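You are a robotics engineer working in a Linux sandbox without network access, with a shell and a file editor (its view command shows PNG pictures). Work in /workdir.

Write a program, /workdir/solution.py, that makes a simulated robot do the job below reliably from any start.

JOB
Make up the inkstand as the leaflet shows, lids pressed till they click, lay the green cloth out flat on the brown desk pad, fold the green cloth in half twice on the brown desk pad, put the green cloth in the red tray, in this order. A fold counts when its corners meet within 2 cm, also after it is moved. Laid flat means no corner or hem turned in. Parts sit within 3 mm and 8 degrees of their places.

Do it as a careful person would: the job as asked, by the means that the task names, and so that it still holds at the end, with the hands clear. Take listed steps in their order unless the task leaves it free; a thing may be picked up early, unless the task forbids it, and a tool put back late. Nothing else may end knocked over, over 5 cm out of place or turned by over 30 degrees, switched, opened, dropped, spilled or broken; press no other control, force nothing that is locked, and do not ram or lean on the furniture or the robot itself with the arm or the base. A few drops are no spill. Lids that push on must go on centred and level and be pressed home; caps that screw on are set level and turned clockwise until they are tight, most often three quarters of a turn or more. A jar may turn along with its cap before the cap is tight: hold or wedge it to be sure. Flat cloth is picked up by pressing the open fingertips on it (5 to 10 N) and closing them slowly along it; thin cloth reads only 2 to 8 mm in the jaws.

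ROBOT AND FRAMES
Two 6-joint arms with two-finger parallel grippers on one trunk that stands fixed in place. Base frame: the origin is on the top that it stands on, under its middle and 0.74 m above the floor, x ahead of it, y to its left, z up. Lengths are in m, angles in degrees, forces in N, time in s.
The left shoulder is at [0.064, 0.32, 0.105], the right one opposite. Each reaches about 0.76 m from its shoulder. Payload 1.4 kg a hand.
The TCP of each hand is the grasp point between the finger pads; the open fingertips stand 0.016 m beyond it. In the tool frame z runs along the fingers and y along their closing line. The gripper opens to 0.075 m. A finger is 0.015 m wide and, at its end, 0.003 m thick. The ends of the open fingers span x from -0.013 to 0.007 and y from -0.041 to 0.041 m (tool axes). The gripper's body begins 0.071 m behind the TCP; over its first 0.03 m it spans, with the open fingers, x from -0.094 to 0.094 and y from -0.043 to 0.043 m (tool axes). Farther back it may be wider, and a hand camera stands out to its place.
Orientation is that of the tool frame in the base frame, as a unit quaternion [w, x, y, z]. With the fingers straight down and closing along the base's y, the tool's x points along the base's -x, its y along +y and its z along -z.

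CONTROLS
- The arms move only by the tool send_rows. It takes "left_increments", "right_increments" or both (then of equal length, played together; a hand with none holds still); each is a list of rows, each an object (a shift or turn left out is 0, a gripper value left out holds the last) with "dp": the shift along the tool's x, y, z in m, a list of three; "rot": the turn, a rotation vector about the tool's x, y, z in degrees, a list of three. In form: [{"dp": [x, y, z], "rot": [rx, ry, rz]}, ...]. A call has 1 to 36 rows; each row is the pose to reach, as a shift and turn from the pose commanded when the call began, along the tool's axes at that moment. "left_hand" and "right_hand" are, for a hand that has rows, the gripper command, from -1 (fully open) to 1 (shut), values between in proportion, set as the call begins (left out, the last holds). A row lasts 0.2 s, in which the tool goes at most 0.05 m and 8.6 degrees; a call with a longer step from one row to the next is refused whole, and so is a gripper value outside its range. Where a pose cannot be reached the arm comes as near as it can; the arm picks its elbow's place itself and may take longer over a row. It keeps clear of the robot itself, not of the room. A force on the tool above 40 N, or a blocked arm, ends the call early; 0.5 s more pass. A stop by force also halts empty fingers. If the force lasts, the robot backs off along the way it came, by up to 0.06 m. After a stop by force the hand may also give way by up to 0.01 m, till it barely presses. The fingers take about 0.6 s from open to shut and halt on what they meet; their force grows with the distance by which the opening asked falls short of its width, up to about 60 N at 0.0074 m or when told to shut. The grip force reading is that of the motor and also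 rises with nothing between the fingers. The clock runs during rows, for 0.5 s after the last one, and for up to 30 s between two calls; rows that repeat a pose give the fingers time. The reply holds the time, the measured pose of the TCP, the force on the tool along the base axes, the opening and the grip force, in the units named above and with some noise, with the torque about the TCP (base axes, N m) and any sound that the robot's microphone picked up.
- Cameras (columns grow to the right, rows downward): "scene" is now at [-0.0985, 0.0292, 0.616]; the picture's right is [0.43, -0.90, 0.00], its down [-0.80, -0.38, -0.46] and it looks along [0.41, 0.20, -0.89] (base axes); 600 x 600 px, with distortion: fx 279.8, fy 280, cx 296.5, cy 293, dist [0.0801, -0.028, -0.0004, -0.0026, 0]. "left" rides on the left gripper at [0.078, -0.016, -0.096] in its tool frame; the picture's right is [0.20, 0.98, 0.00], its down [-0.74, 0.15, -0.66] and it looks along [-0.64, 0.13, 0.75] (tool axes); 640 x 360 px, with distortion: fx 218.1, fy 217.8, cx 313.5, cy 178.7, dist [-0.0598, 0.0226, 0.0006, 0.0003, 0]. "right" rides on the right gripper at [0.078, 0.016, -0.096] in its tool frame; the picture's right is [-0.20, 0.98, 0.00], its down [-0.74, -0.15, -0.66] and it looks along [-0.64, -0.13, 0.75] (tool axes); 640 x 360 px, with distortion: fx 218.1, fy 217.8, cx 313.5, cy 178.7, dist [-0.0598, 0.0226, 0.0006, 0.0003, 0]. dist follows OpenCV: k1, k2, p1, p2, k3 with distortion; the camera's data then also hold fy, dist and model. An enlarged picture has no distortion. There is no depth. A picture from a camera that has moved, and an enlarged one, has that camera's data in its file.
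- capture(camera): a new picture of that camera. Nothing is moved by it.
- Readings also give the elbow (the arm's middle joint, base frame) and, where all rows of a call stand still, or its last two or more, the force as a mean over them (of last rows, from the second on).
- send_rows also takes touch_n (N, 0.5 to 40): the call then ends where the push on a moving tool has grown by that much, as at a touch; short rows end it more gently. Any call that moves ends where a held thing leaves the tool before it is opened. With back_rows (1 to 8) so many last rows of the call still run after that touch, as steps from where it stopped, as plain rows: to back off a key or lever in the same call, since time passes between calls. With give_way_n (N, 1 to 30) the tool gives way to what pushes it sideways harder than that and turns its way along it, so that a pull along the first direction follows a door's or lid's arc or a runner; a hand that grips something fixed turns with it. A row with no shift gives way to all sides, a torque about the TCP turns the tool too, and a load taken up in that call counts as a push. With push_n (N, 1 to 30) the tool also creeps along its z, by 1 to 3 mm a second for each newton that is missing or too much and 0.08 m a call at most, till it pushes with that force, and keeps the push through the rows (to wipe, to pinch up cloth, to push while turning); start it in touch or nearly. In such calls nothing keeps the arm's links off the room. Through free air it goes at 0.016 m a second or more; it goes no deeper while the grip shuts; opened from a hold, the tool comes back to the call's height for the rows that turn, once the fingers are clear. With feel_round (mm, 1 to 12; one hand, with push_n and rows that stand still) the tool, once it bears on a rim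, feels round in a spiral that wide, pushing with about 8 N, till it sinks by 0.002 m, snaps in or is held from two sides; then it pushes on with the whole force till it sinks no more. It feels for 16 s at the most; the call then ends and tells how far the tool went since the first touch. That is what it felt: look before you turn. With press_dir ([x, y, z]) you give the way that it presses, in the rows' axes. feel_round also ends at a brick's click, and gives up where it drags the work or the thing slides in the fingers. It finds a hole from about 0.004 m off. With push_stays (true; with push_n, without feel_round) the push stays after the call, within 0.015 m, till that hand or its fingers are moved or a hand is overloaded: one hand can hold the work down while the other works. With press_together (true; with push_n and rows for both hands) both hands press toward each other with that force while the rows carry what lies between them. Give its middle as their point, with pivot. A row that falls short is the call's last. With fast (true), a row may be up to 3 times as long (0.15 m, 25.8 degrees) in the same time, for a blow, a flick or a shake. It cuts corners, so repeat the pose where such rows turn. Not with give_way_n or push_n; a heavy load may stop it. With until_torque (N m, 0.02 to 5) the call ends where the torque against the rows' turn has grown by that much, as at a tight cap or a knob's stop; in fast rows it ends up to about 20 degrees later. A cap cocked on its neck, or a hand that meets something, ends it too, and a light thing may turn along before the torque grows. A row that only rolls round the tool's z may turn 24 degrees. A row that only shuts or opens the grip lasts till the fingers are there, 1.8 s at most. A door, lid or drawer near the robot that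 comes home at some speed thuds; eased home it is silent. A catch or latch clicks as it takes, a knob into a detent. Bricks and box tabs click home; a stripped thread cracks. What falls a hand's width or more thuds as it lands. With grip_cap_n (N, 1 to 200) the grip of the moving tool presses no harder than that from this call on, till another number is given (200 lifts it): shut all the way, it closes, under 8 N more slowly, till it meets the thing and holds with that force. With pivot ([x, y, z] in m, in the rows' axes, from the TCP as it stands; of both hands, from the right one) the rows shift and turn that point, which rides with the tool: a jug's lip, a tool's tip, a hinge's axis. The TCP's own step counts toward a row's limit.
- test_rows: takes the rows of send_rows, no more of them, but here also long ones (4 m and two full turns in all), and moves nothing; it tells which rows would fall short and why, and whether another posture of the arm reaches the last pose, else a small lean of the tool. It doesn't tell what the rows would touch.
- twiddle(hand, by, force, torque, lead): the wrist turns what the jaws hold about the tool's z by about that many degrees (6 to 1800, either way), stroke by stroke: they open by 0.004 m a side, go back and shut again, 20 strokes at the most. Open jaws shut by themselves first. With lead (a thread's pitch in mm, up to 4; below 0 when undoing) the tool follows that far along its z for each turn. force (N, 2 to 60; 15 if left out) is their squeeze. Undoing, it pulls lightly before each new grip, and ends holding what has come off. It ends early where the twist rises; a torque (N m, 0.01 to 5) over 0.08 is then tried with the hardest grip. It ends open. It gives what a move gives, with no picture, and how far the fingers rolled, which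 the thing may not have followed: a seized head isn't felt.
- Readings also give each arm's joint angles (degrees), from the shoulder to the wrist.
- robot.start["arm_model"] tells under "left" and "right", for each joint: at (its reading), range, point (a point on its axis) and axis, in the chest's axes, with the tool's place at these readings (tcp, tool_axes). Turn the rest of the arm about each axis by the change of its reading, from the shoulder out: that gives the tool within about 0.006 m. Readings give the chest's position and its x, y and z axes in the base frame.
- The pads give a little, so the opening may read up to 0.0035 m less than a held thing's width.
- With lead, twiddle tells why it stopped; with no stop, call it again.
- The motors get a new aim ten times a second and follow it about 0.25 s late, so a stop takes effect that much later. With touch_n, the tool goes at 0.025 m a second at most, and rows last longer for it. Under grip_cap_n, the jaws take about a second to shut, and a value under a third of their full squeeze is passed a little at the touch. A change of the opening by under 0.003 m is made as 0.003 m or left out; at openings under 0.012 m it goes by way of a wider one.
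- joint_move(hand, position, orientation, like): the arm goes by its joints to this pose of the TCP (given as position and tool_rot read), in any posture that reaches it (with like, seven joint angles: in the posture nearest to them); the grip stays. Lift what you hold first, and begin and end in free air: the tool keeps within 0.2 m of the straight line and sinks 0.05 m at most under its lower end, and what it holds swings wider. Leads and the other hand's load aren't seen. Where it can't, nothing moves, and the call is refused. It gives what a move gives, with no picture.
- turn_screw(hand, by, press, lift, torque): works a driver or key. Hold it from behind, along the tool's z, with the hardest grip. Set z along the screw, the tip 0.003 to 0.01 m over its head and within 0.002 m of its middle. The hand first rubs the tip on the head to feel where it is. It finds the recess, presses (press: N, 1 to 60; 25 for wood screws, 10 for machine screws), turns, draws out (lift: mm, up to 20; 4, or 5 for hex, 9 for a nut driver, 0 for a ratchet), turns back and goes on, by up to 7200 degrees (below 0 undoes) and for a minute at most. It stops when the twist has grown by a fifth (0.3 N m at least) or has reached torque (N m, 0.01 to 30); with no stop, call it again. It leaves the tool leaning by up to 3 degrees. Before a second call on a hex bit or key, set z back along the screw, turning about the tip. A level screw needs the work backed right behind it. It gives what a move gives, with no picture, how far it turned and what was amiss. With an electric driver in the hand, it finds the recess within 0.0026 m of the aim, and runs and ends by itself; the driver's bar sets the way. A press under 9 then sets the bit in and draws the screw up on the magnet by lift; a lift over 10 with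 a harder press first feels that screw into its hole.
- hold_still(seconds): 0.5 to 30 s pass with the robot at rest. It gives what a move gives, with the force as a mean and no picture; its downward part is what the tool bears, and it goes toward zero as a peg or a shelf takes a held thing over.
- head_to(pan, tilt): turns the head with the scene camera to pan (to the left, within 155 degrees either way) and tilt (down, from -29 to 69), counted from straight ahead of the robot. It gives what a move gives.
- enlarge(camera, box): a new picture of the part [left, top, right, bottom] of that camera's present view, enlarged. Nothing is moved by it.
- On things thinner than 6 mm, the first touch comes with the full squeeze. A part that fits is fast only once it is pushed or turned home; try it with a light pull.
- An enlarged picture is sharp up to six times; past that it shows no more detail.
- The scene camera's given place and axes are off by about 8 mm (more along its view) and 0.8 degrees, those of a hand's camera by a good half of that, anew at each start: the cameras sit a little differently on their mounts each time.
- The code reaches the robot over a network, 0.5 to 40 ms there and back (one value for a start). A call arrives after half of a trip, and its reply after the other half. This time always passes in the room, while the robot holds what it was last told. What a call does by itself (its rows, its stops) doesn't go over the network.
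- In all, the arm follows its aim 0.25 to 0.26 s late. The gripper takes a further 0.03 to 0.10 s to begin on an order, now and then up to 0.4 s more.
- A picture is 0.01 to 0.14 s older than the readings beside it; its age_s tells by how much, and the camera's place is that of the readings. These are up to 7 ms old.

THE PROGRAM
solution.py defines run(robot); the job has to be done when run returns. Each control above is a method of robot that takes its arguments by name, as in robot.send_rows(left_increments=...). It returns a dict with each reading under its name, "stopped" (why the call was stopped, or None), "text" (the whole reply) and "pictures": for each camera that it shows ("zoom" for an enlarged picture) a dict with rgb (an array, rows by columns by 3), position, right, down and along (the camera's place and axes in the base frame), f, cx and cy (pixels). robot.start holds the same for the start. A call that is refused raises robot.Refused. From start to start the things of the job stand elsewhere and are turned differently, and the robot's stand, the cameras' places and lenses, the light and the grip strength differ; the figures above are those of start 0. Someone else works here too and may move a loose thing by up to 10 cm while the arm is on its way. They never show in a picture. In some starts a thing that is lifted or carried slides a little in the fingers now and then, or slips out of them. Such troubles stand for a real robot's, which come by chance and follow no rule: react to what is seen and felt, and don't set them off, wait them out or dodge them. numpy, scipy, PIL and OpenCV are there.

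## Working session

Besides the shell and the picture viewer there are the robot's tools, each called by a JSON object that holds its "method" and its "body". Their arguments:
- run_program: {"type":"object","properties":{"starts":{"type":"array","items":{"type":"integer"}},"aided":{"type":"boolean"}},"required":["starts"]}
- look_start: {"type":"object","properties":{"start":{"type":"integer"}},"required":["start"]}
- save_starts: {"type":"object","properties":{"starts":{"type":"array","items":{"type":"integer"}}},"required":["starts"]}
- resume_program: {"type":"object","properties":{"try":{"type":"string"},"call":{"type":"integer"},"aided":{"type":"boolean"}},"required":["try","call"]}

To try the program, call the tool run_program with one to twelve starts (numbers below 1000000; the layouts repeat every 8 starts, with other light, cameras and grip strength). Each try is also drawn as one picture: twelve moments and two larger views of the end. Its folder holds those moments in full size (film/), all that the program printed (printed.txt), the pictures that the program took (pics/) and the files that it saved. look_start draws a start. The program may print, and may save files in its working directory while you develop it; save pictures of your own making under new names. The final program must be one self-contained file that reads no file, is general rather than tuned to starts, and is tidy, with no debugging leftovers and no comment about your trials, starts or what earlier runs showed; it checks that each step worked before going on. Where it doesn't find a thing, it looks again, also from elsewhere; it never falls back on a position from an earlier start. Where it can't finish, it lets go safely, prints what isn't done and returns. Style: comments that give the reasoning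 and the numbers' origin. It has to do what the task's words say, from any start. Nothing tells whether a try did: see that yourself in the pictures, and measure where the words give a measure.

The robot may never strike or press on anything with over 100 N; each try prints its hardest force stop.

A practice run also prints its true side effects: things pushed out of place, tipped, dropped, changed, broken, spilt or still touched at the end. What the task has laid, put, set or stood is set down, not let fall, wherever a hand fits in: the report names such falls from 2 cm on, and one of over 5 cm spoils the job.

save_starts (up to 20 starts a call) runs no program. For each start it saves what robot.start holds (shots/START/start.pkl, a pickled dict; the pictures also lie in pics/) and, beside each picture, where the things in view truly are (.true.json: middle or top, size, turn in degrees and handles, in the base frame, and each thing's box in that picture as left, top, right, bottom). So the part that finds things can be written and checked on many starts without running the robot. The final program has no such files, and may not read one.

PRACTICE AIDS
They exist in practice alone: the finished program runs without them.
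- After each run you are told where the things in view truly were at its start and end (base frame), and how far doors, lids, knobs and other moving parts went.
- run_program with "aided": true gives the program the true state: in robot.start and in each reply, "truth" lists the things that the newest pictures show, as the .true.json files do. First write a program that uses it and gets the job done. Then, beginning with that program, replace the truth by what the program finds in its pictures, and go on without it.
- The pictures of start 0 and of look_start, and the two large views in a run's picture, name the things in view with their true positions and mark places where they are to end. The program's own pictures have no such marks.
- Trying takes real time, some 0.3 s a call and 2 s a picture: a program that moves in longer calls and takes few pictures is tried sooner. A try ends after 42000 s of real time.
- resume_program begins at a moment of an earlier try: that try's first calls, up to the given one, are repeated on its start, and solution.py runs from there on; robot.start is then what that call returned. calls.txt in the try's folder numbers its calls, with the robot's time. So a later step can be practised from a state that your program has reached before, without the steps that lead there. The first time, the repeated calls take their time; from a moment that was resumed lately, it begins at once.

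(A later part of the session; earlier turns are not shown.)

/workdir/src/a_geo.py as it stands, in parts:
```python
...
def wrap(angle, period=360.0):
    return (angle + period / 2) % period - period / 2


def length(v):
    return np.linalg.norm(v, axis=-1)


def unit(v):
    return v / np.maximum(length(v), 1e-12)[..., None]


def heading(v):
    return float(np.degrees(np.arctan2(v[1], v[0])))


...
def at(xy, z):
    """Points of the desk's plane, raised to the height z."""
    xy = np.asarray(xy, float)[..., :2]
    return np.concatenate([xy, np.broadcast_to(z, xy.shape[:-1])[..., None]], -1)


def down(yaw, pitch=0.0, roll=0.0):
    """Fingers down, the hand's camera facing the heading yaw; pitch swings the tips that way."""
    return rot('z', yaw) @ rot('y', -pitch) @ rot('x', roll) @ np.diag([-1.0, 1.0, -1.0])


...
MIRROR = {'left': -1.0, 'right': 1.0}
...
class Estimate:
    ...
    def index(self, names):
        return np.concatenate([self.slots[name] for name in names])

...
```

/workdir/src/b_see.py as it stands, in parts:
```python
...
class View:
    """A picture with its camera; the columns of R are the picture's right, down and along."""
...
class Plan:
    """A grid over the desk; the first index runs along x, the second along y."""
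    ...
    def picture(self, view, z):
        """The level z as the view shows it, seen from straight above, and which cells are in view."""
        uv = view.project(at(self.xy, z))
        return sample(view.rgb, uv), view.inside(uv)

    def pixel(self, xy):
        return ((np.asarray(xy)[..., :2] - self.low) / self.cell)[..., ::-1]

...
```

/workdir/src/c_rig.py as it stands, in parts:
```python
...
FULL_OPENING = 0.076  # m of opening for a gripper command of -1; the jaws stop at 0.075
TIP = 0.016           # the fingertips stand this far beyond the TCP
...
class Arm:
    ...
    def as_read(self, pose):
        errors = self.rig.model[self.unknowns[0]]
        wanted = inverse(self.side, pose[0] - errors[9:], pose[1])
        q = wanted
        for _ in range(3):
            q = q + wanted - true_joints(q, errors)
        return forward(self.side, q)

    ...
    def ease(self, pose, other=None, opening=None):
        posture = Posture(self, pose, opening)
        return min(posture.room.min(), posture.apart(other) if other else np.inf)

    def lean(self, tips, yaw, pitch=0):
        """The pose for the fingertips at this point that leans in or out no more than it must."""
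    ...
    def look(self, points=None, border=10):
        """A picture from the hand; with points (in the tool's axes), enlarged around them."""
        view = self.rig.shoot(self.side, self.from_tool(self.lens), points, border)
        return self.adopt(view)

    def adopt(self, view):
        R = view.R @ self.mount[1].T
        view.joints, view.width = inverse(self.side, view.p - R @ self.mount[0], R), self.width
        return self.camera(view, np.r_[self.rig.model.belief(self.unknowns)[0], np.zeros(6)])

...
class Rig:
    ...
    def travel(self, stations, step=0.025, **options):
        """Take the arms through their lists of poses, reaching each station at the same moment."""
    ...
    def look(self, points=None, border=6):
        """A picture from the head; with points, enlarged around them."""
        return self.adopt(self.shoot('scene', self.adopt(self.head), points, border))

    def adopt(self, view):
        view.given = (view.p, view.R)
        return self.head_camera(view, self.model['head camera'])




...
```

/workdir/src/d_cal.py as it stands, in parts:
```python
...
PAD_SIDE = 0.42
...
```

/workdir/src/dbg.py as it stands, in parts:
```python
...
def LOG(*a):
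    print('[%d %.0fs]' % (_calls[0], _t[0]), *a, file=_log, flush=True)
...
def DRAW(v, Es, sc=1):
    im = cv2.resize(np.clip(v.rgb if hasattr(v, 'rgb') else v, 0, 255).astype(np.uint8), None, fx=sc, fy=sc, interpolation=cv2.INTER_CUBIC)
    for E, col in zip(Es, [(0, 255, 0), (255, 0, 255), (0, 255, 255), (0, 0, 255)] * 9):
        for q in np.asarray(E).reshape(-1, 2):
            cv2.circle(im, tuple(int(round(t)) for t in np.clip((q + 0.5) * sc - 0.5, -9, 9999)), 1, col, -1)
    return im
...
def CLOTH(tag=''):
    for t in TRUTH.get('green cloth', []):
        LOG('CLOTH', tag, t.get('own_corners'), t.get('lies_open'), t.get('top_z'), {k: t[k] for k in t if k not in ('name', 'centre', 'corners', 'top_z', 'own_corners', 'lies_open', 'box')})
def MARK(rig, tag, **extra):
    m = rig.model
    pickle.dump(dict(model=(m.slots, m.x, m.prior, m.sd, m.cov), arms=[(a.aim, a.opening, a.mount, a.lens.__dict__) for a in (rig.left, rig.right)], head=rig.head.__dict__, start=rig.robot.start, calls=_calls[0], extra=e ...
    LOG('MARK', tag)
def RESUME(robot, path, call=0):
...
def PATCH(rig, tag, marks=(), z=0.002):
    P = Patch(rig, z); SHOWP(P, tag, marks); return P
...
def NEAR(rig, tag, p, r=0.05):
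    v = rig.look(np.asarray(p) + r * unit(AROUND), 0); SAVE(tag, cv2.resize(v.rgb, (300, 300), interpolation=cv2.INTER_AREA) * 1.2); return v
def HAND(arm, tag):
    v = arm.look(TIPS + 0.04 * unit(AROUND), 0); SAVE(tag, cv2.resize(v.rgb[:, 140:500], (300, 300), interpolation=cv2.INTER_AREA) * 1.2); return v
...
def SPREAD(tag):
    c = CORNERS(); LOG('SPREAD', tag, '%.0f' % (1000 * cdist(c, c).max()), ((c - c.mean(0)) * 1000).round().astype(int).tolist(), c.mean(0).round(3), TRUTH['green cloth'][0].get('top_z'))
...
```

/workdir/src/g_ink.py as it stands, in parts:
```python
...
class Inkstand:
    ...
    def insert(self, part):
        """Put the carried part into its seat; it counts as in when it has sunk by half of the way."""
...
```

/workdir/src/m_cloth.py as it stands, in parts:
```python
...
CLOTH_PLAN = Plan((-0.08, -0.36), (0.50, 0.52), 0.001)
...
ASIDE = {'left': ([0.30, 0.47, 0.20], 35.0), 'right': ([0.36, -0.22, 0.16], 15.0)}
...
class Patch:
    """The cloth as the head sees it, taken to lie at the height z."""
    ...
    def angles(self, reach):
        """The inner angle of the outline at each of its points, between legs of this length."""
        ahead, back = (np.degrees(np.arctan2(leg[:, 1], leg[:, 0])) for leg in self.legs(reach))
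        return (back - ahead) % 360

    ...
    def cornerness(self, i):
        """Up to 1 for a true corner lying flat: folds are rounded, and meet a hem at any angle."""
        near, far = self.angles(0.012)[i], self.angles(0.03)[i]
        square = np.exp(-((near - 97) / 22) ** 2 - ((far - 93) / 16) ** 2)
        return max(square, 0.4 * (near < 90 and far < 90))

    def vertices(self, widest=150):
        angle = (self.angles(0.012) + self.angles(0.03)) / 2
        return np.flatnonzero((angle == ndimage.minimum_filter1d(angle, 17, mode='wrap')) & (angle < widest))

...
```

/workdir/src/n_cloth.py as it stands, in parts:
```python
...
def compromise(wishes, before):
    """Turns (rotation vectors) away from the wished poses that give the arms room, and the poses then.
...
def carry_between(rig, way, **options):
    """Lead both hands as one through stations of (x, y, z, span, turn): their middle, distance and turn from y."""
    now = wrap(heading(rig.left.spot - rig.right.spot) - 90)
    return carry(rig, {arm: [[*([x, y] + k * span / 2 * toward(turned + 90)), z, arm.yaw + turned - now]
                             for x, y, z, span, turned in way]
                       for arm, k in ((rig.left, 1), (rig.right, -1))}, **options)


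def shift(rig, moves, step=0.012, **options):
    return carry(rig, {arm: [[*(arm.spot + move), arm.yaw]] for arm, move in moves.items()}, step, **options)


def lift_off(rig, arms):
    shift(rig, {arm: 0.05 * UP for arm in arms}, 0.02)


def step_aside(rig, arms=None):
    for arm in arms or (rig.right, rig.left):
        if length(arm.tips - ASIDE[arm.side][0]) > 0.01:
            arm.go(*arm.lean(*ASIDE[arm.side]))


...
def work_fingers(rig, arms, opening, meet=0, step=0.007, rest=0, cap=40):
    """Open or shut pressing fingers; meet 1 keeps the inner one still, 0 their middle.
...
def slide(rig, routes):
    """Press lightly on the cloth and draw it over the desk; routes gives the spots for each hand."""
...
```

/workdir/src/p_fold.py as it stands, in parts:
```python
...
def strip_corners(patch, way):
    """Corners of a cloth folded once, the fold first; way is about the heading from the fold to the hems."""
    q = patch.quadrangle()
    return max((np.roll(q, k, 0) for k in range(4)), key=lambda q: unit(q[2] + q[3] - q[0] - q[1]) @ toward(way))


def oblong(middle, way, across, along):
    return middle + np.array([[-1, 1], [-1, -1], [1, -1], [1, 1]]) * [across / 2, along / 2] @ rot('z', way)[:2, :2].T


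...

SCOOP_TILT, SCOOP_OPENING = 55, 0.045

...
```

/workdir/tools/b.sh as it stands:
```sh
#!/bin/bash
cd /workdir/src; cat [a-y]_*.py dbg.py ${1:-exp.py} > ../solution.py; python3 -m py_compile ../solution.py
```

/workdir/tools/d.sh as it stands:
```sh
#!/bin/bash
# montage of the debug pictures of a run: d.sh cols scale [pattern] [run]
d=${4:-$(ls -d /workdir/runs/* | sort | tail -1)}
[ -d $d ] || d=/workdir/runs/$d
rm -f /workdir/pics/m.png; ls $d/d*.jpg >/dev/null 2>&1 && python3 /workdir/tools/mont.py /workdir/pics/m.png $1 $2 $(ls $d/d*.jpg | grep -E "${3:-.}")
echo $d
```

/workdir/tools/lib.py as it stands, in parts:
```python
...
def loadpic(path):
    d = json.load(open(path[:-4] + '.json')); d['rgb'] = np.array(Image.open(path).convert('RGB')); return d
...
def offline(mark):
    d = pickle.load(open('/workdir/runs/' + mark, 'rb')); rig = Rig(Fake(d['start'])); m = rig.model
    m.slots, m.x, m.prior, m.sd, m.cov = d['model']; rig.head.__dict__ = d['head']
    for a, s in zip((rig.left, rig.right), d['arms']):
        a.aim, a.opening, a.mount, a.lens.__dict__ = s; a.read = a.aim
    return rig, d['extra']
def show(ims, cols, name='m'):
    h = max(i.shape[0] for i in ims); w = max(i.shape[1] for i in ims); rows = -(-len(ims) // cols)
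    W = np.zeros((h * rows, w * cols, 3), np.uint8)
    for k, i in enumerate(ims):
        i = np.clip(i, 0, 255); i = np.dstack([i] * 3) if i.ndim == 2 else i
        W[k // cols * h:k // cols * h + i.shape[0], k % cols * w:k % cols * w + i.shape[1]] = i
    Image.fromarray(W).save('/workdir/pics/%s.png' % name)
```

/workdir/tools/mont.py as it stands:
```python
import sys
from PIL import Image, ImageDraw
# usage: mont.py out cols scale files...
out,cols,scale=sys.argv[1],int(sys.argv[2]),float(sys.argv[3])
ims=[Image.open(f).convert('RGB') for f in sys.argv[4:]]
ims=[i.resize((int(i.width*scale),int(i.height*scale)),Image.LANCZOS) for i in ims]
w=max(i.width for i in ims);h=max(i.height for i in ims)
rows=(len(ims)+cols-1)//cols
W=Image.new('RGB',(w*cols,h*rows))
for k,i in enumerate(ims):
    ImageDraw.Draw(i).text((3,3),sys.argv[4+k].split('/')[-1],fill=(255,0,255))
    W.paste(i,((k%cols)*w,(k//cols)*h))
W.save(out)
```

View /workdir/pics/m.png

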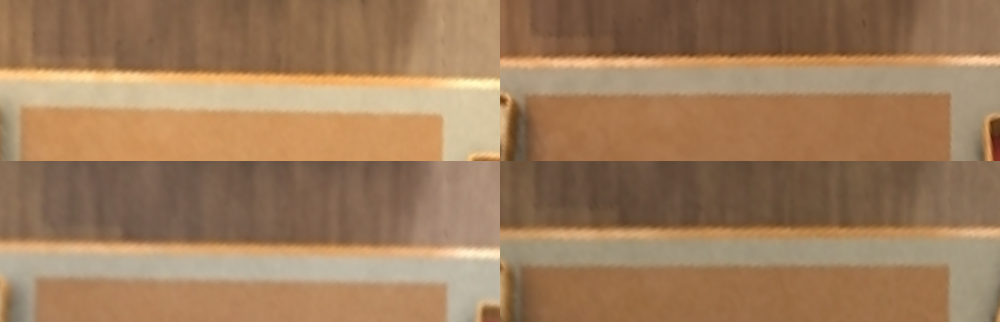

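```bash
cd /workdir
python3 - <<'E'
s = open('/workdir/src/p_fold.py').read()
s = s[:s.index('SCOOP_TILT')] + '''SCOOP_TILT = 50


def find_brink(rig):
    """The x of the desk's front edge, where its bright rim gives way to the floor."""
    pad = rig.model['pad']
    plan = Plan(pad[:2] + [PAD_SIDE / 2 + 0.01, -0.17], pad[:2] + [PAD_SIDE / 2 + 0.10, 0.05], 0.0005)
    light = np.median(plan.picture(rig.look(at(plan.xy, 0.0)), 0.0)[0][..., 0], axis=1) ** 2
    return plan.xy[ndimage.gaussian_filter1d(light, 2, order=1).argmin(), 0, 0]


def scooping(arm, point, opening, tilt=SCOOP_TILT):
    """The pose, reaching in from the side, with the near corner of the lower fingertip at a point."""
    arm.yaw, arm.tilt = 0.0, (0, MIRROR[arm.side] * tilt)
    R = down(arm.yaw, *arm.tilt)
    arm.inner = -np.sign(R[2, 1])
    return point - R @ [0.007, arm.inner * opening / 2, TIP], R


def scoop(rig, sides, depth=0.022):
    """Take the cloth by its faces where it hangs over the desk's edge; sides gives each hand's y of its edge."""
    def poses(arm, *stations):
        return [scooping(arm, np.array([rig.brink + x, sides[arm] + MIRROR[arm.side] * y, z]), FULL_OPENING) for x, y, z in stations]

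    for arm in sides:
        arm.go(*poses(arm, (0.02, -0.025, 0.03))[0], opening=FULL_OPENING)
    rig.travel({arm: poses(arm, (0.008, -0.025, -0.03), (0.005, depth, -0.03)) for arm in sides}, 0.012)
    for arm in sides: HAND(arm, 'under')
    rig.travel({arm: poses(arm, (0.004, depth, 0.004)) for arm in sides}, 0.006)
    for arm in sides: HAND(arm, 'up')
    work_fingers(rig, list(sides), 0.0, 1, 0.016, 1, 20)
    for arm in sides: HAND(arm, 'shut')
    LOG('scoop', [arm.width for arm in sides])
'''
open('/workdir/src/p_fold.py', 'w').write(s)
E
cat > src/exp.py <<'E'
def main(robot):
    rig, _ = RESUME(robot, '/workdir/runs/059_start0/mark_turned.pkl', 239); L, R = rig.left, rig.right
    rig.brink = find_brink(rig); LOG('brink', rig.brink, rig.model['pad'])
    q = strip_corners(PATCH(rig, 'a'), 80); LOG(q)
    Y = 0.135
    want = oblong([rig.brink + 0.024 - 0.155, Y], 90, 0.155, 0.31); LOG(want)
    far = [1, 2] if q[1, 0] > q[0, 0] else [0, 3]
    spots = lambda q: [q[a] + 0.045 * unit(q[c] - q[a]) + 0.022 * unit(q[b] - q[a]) for a, b, c in ((1, 2, 0), (2, 1, 3))]
    s0, s1 = spots(q), spots(want); t = wrap(heading(s1[0] - s1[1]) - heading(s0[0] - s0[1]))
    m = np.mean(s1, 0); s1 = [m + unit(s - m) * length(s0[0] - s0[1]) / 2 for s in s1]
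    slide(rig, {a: [[*p, 0], [*r, t]] for a, p, r in zip((R, L), s0, s1)})
    step_aside(rig); P = PATCH(rig, 'edge'); MARK(rig, 'edge'); SPREAD('edge')
    ys = CLOTH_PLAN.xy[P.mask]; ys = ys[np.abs(ys[:, 0] - rig.brink + 0.008) < 0.004, 1]
    LOG('sides', ys.min(), ys.max())
    scoop(rig, {R: ys.min(), L: ys.max()})
    NEAR(rig, 'n', [0.44, Y, 0], 0.12); MARK(rig, 'scooped'); CLOTH('scooped')
    span, m = length(L.spot - R.spot), (L.spot + R.spot) / 2
    go = lambda way, **k: carry_between(rig, [(x, m[1], z, span, 0) for x, z in way], **k)
    go([(0.45, 0.05), (0.42, 0.2), (0.46, 0.31), (0.48, 0.29), (0.47, 0.25)]); NEAR(rig, 'hang', [0.46, Y, 0.1], 0.18); CLOTH('hang')
    go([(0.33, 0.25)], step=0.015); NEAR(rig, 'n', [0.36, Y, 0.1], 0.18); CLOTH('drag')
    go([(0.245, 0.16)], step=0.015); NEAR(rig, 'n', [0.33, Y, 0.05], 0.15); CLOTH('laid'); HAND(L, 'h'); HAND(R, 'h')
    go([(0.30, 0.12), (0.36, 0.06), (0.39, 0.012)], step=0.015); NEAR(rig, 'n', [0.33, Y, 0.0], 0.12); CLOTH('down'); SPREAD('down'); HAND(L, 'h'); HAND(R, 'h')
    MARK(rig, 'down')
    work_fingers(rig, [L, R], 0.02, 1, 0.02, 1, 15)
    shift(rig, {L: [0, 0.04, 0.003], R: [0, -0.04, 0.003]}); lift_off(rig, [L, R]); step_aside(rig); NEAR(rig, 'n', [0.33, Y, 0], 0.12); SPREAD('end'); MARK(rig, 'end')
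E
tools/b.sh
```

```text
(no output)
```

{"method": "resume_program", "body": {"try": "059_start0", "call": 239, "aided": true}}

```text
start 0: the program ran to its end; ended at 447 s after 51 calls; force stops 0; side effects: none; picture: runs/064_start0/film.png
truly, at the start (base frame, m): inkstand base middle [0.11, 0.538, 0.015], turned 94.0 degrees; inkwell middle [0.278, 0.631, 0.027], turned 97.0 degrees; pen socket middle [0.375, 0.525, 0.022], turned 92.0 degrees; desk pen middle [0.355, 0.474, 0.066], turned 92.0 degrees; inkwell middle [0.35, 0.634, 0.027], turned 88.0 degrees; pen socket middle [0.259, 0.522, 0.022], turned 92.0 degrees; desk pen middle [0.283, 0.471, 0.066], turned 92.0 degrees; sand shaker middle [0.317, 0.524, 0.028], turned 92.0 degrees; inkwell lid middle [0.351, 0.574, 0.015], turned 92.0 degrees; inkwell lid middle [0.279, 0.571, 0.015], turned 92.0 degrees; green cloth middle [0.185, 0.217, 0.025], its own corners [[0.276, 0.157, 0.006], [0.256, 0.236, 0.001], [0.128, 0.3, 0.001], [0.152, 0.144, 0.001]], 18% lying open; brown desk pad top [0.2, 0.215, 0.0], turned 90.0 degrees; red tray inside top [0.235, -0.137, 0.005], turned 90.0 degrees; inkstand leaflet middle [-0.139, 0.569, 0.133], turned 78.0 degrees; red tray middle [0.235, -0.137, 0.011], turned 90.0 degrees; inkstand parts tray middle [0.316, 0.558, 0.019], turned 92.0 degrees
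truly, at the end (base frame, m): inkstand base middle [0.11, 0.538, 0.015], turned 94.0 degrees; inkwell middle [0.278, 0.631, 0.027], turned 97.0 degrees; pen socket middle [0.375, 0.525, 0.022], turned 92.0 degrees; desk pen middle [0.355, 0.474, 0.066], turned 92.0 degrees; inkwell middle [0.35, 0.634, 0.027], turned 88.0 degrees; pen socket middle [0.259, 0.522, 0.022], turned 92.0 degrees; desk pen middle [0.283, 0.471, 0.066], turned 92.0 degrees; sand shaker middle [0.317, 0.524, 0.028], turned 92.0 degrees; inkwell lid middle [0.351, 0.574, 0.015], turned 92.0 degrees; inkwell lid middle [0.279, 0.571, 0.015], turned 92.0 degrees; green cloth middle [0.315, 0.14, 0.004], its own corners [[0.393, 0.219, 0.002], [0.375, 0.21, 0.001], [0.388, 0.211, 0.001], [0.395, 0.214, 0.001]], 27% lying open; brown desk pad top [0.2, 0.215, 0.0], turned 90.0 degrees; red tray inside top [0.235, -0.137, 0.005], turned 90.0 degrees; inkstand parts tray middle [0.316, 0.558, 0.019], turned 92.0 degrees; red tray middle [0.235, -0.137, 0.011], turned 90.0 degrees
```

```bash
cd /workdir && d=$(tools/d.sh 5 1 'under|up|shut|_n|hang|_h'); cut -c1-260 $d/log.txt
```

```text
[241 376s] brink 0.44767539585758803 [ 0.2012  0.2143 -0.364 ]
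[243 376s] CLOTH 1 a area 0.50 [[0.415, 0.17, 0.001], [0.125, 0.241, 0.01], [0.123, 0.248, 0.001], [0.411, 0.171, 0.001]] 0.5 0.015 {}
[243 376s] [[0.0631 0.0993]
 [0.3709 0.0214]
 [0.4181 0.1686]
 [0.1185 0.2425]]
[243 376s] [[0.1617 0.0575]
 [0.4717 0.0575]
 [0.4717 0.2125]
 [0.1617 0.2125]]
[256 401s] CLOTH 2 edge area 0.50 [[0.46, 0.218, -0.003], [0.156, 0.188, 0.01], [0.151, 0.193, 0.001], [0.456, 0.218, -0.003]] 0.5 0.011 {}
[256 401s] MARK edge
[256 401s] SPREAD edge 310 [[154, 14, -4], [-150, -16, 9], [-155, -11, 0], [150, 14, -4]] [0.306 0.204 0.001] 0.011
[256 401s] sides 0.06100000000000039 0.21400000000000052
[271 419s] scoop [0.0022, 0.0018]
[272 419s] MARK scooped
[272 419s] CLOTH scooped [[0.455, 0.214, 0.022], [0.156, 0.188, 0.01], [0.151, 0.193, 0.001], [0.452, 0.211, 0.019]] 0.49 0.022 {}
[274 425s] CLOTH hang [[0.467, 0.216, 0.267], [0.451, 0.193, -0.022], [0.474, 0.21, -0.038], [0.466, 0.212, 0.264]] 0.08 0.267 {}
[276 428s] CLOTH drag [[0.328, 0.214, 0.271], [0.374, 0.209, 0.001], [0.387, 0.219, 0.001], [0.327, 0.21, 0.267]] 0.17 0.271 {}
[278 432s] CLOTH laid [[0.246, 0.213, 0.185], [0.375, 0.21, 0.001], [0.388, 0.211, 0.003], [0.243, 0.21, 0.181]] 0.28 0.185 {}
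[282 436s] CLOTH down [[0.385, 0.214, 0.034], [0.375, 0.21, 0.001], [0.388, 0.212, 0.002], [0.382, 0.211, 0.031]] 0.26 0.034 {}
[282 436s] SPREAD down 35 [[2, 2, 17], [-8, -2, -16], [5, 0, -15], [-1, -1, 14]] [0.383 0.212 0.017] 0.034
[284 436s] MARK down
[290 447s] SPREAD end 20 [[5, 6, 1], [-13, -4, 0], [0, -3, 0], [7, 1, 0]] [0.388 0.214 0.001] 0.019
[290 447s] MARK end
```

View /workdir/pics/m.png

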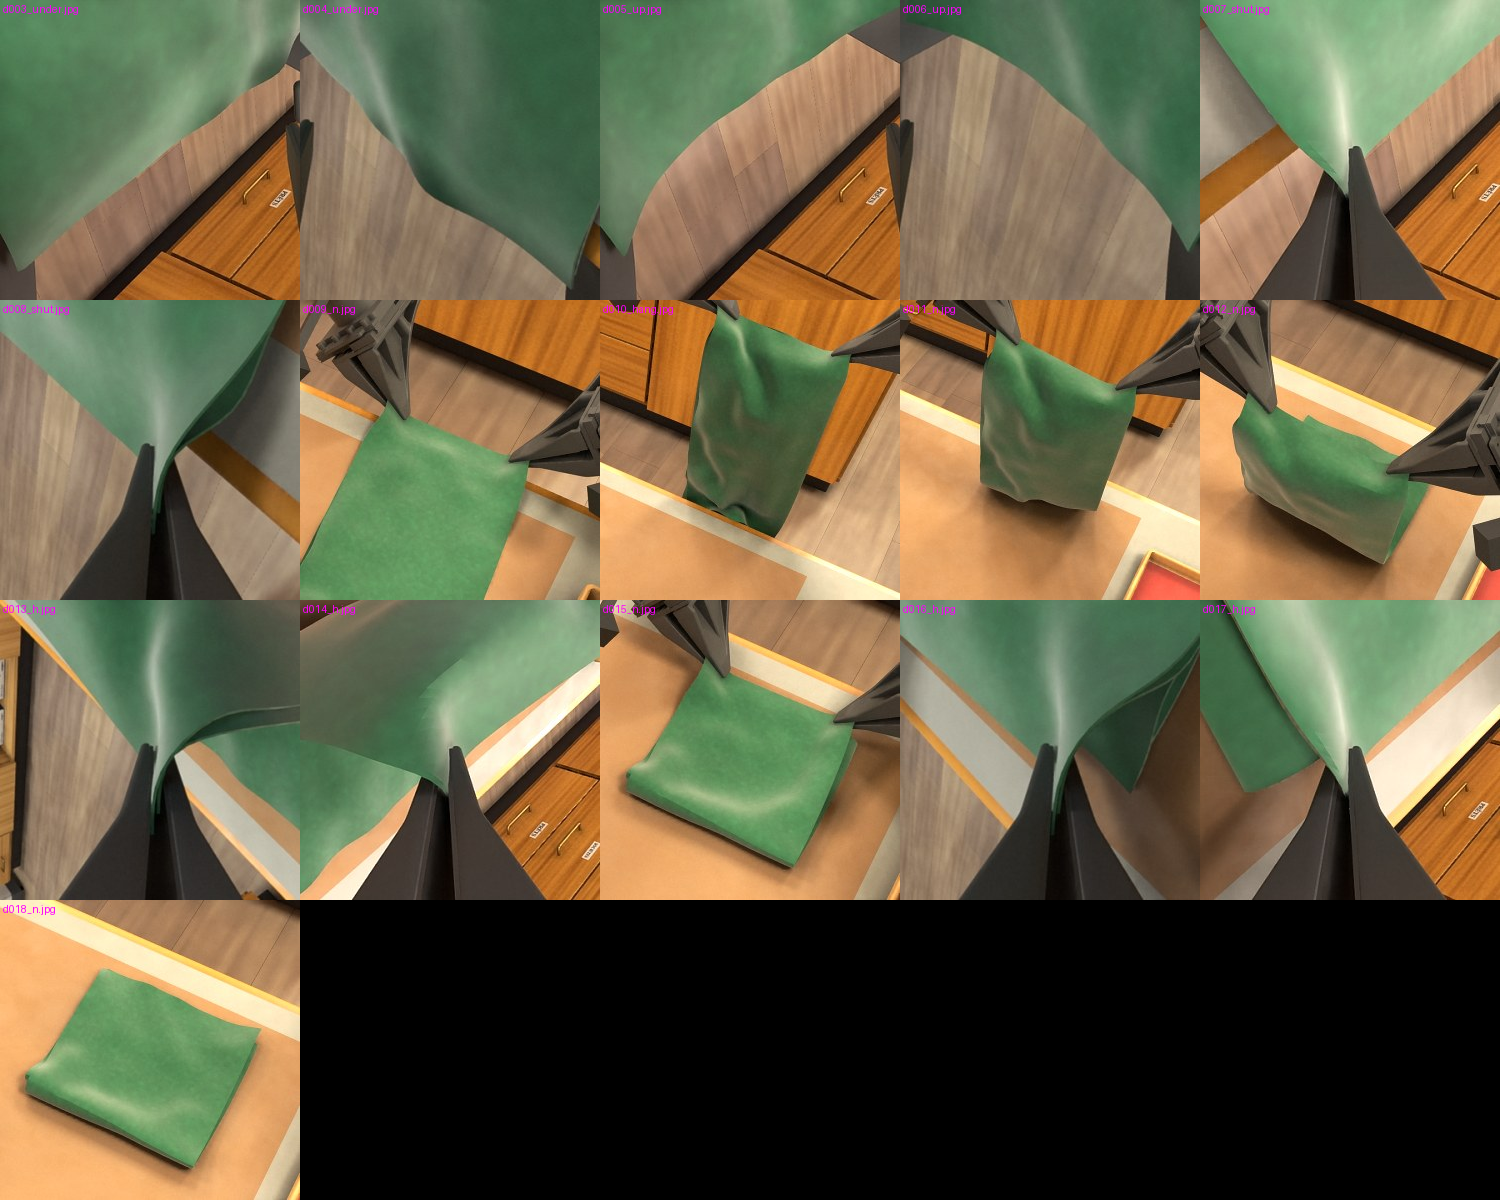

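```bash
cd /workdir && cp src/exp.py src/exp_sfold.txt
cat > /tmp/t4.py <<'E'
import sys; sys.path.insert(0, '/workdir/tools')
from lib import *
rig, _ = offline('042_start0/mark_cal.pkl'); L, R = rig.left, rig.right
for lane in (0.19,):
  for x, z in ((0.46, 0.01), (0.44, 0.15), (0.40, 0.34), (0.3, 0.34), (0.24, 0.34), (0.2, 0.33), (0.16, 0.33), (0.13, 0.33), (0.2, 0.25), (0.25, 0.16), (0.3, 0.07), (0.4, 0.006), (0.48, 0.28), (0.5, 0.02)):
    W = {a: (np.array([x, lane - MIRROR[a.side] * 0.135, z]), down(0, 0, MIRROR[a.side] * 45)) for a in (L, R)}
    L.opening = R.opening = 0
    t, poses = compromise(W, np.zeros(6))
    print(lane, x, z, t.round(), [round(a.ease(p), 1) for a, p in zip(W, poses)])
E
python3 /tmp/t4.py; ls runs/042_start0/pics | head -40; grep -n "" runs/042_start0/calls.txt | sed -n 44,52p | cut -c1-150
```

```text
0.19 0.46 0.01 [ 2. -4.  4. -0. -0. -0.] [1.3, 4.5]
0.19 0.44 0.15 [  3. -15.  13.   0.  -0.  -0.] [1.2, 3.5]
0.19 0.4 0.34 [ -6. -33.  28.  11.  -3. -11.] [1.1, 1.3]
0.19 0.3 0.34 [  6. -41.  35.   4.  -1.  -3.] [1.1, 1.4]
0.19 0.24 0.34 [ 31. -48.  36.   1.  -0.  -1.] [1.0, 1.5]
0.19 0.2 0.33 [ 43. -49.  34.   0.  -0.  -0.] [0.8, 2.0]
0.19 0.16 0.33 [ 47. -40.  32.  -4. -10.  16.] [-1.1, 0.5]
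0.19 0.13 0.33 [ 48. -30.  33.   0.  -2.   1.] [-2.7, 2.6]
0.19 0.2 0.25 [ 41. -40.  28.   0.  -0.  -0.] [1.0, 4.5]
0.19 0.25 0.16 [ 17. -19.  17.   0.  -0.  -0.] [1.1, 6.6]
0.19 0.3 0.07 [ 3. -4.  4. -0. -0. -0.] [1.3, 6.7]
0.19 0.4 0.006 [ 1. -1.  1. -0. -0. -0.] [1.5, 4.1]
0.19 0.48 0.28 [ -5. -28.  22.  12.  -5. -15.] [1.2, 1.3]
0.19 0.5 0.02 [ 2. -8.  6.  0. -0. -0.] [1.3, 2.9]
000_left.json
000_left.png
000_right.json
000_right.png
000_scene.json
000_scene.png
002_scene.json
002_scene.png
003_scene.json
003_scene.png
004_zoom.json
004_zoom.png
009_zoom.json
009_zoom.png
011_zoom.json
011_zoom.png
015_right.json
015_right.png
017_right.json
017_right.png
019_right.json
019_right.png
022_right.json
022_right.png
024_right.json
024_right.png
026_right.json
026_right.png
029_right.json
029_right.png
037_zoom.json
037_zoom.png
039_zoom.json
039_zoom.png
043_left.json
043_left.png
045_left.json
045_left.png
048_left.json
048_left.png
44:44 61.3 s capture
45:45 65.6 s send_rows
46:46 66.9 s send_rows
47:47 69.0 s send_rows
48:48 69.0 s capture
49:49 69.2 s enlarge
50:50 73.9 s send_rows
51:51 75.2 s send_rows
52:52 76.5 s send_rows
```

```bash
cd /workdir && cat > /tmp/t5.py <<'E'
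import sys; sys.path.insert(0, '/workdir/tools')
from lib import *
ims = []
for s in (0, 1, 3, 6):
    rig, _ = offline('042_start%d/mark_cal.pkl' % s); L, R = rig.left, rig.right
    fs = sorted(glob.glob('/workdir/runs/042_start%d/pics/*.png' % s))
    k = [i for i, f in enumerate(fs) if 'scene' in f and int(os.path.basename(f)[:3]) > 45][0]
    pics = iter(fs[k:k + 2])
    rig.look = lambda *a: rig.adopt(View(loadpic(next(pics))))
    for a in (L, R): a.aim = a.as_read(a.lean(*ASIDE[a.side]))
    P = Patch(rig)
    print([(P.rim[i].round(3).tolist(), int(P.angles(0.012)[i]), int(P.angles(0.03)[i]), round(P.cornerness(i), 2)) for i in P.vertices(140)])
    pl = Plan((0.08, 0.09), (0.33, 0.34), 0.0005)
    im = DRAW(pl.picture(P.view, 0.002)[0] * 1.5, [pl.pixel(P.rim), pl.pixel(np.array([[0.276, 0.157], [0.256, 0.236], [0.128, 0.3], [0.152, 0.144]]))])
    ims.append(im[::-1, ::-1])
show(ims, 2)
E
python3 /tmp/t5.py
```

```text
[([0.128, 0.25], 134, 129, 0.0), ([0.133, 0.156], 132, 110, 0.02), ([0.151, 0.144], 127, 105, 0.09), ([0.278, 0.164], 103, 81, 0.54), ([0.21, 0.291], 129, 127, 0.0), ([0.154, 0.287], 130, 139, 0.0)]
[([0.132, 0.154], 133, 108, 0.02), ([0.151, 0.143], 124, 106, 0.11), ([0.282, 0.162], 64, 63, 0.4), ([0.201, 0.294], 132, 117, 0.01), ([0.128, 0.294], 64, 22, 0.4), ([0.127, 0.252], 136, 127, 0.0)]
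[([0.14, 0.157], 131, 111, 0.02), ([0.158, 0.145], 128, 104, 0.07), ([0.29, 0.16], 52, 61, 0.4), ([0.215, 0.293], 128, 123, 0.0), ([0.139, 0.295], 66, 59, 0.4), ([0.134, 0.25], 133, 136, 0.0)]
[([0.128, 0.157], 129, 112, 0.02), ([0.148, 0.144], 123, 107, 0.1), ([0.279, 0.161], 57, 62, 0.4), ([0.203, 0.294], 129, 121, 0.0), ([0.124, 0.252], 139, 129, 0.0)]
```

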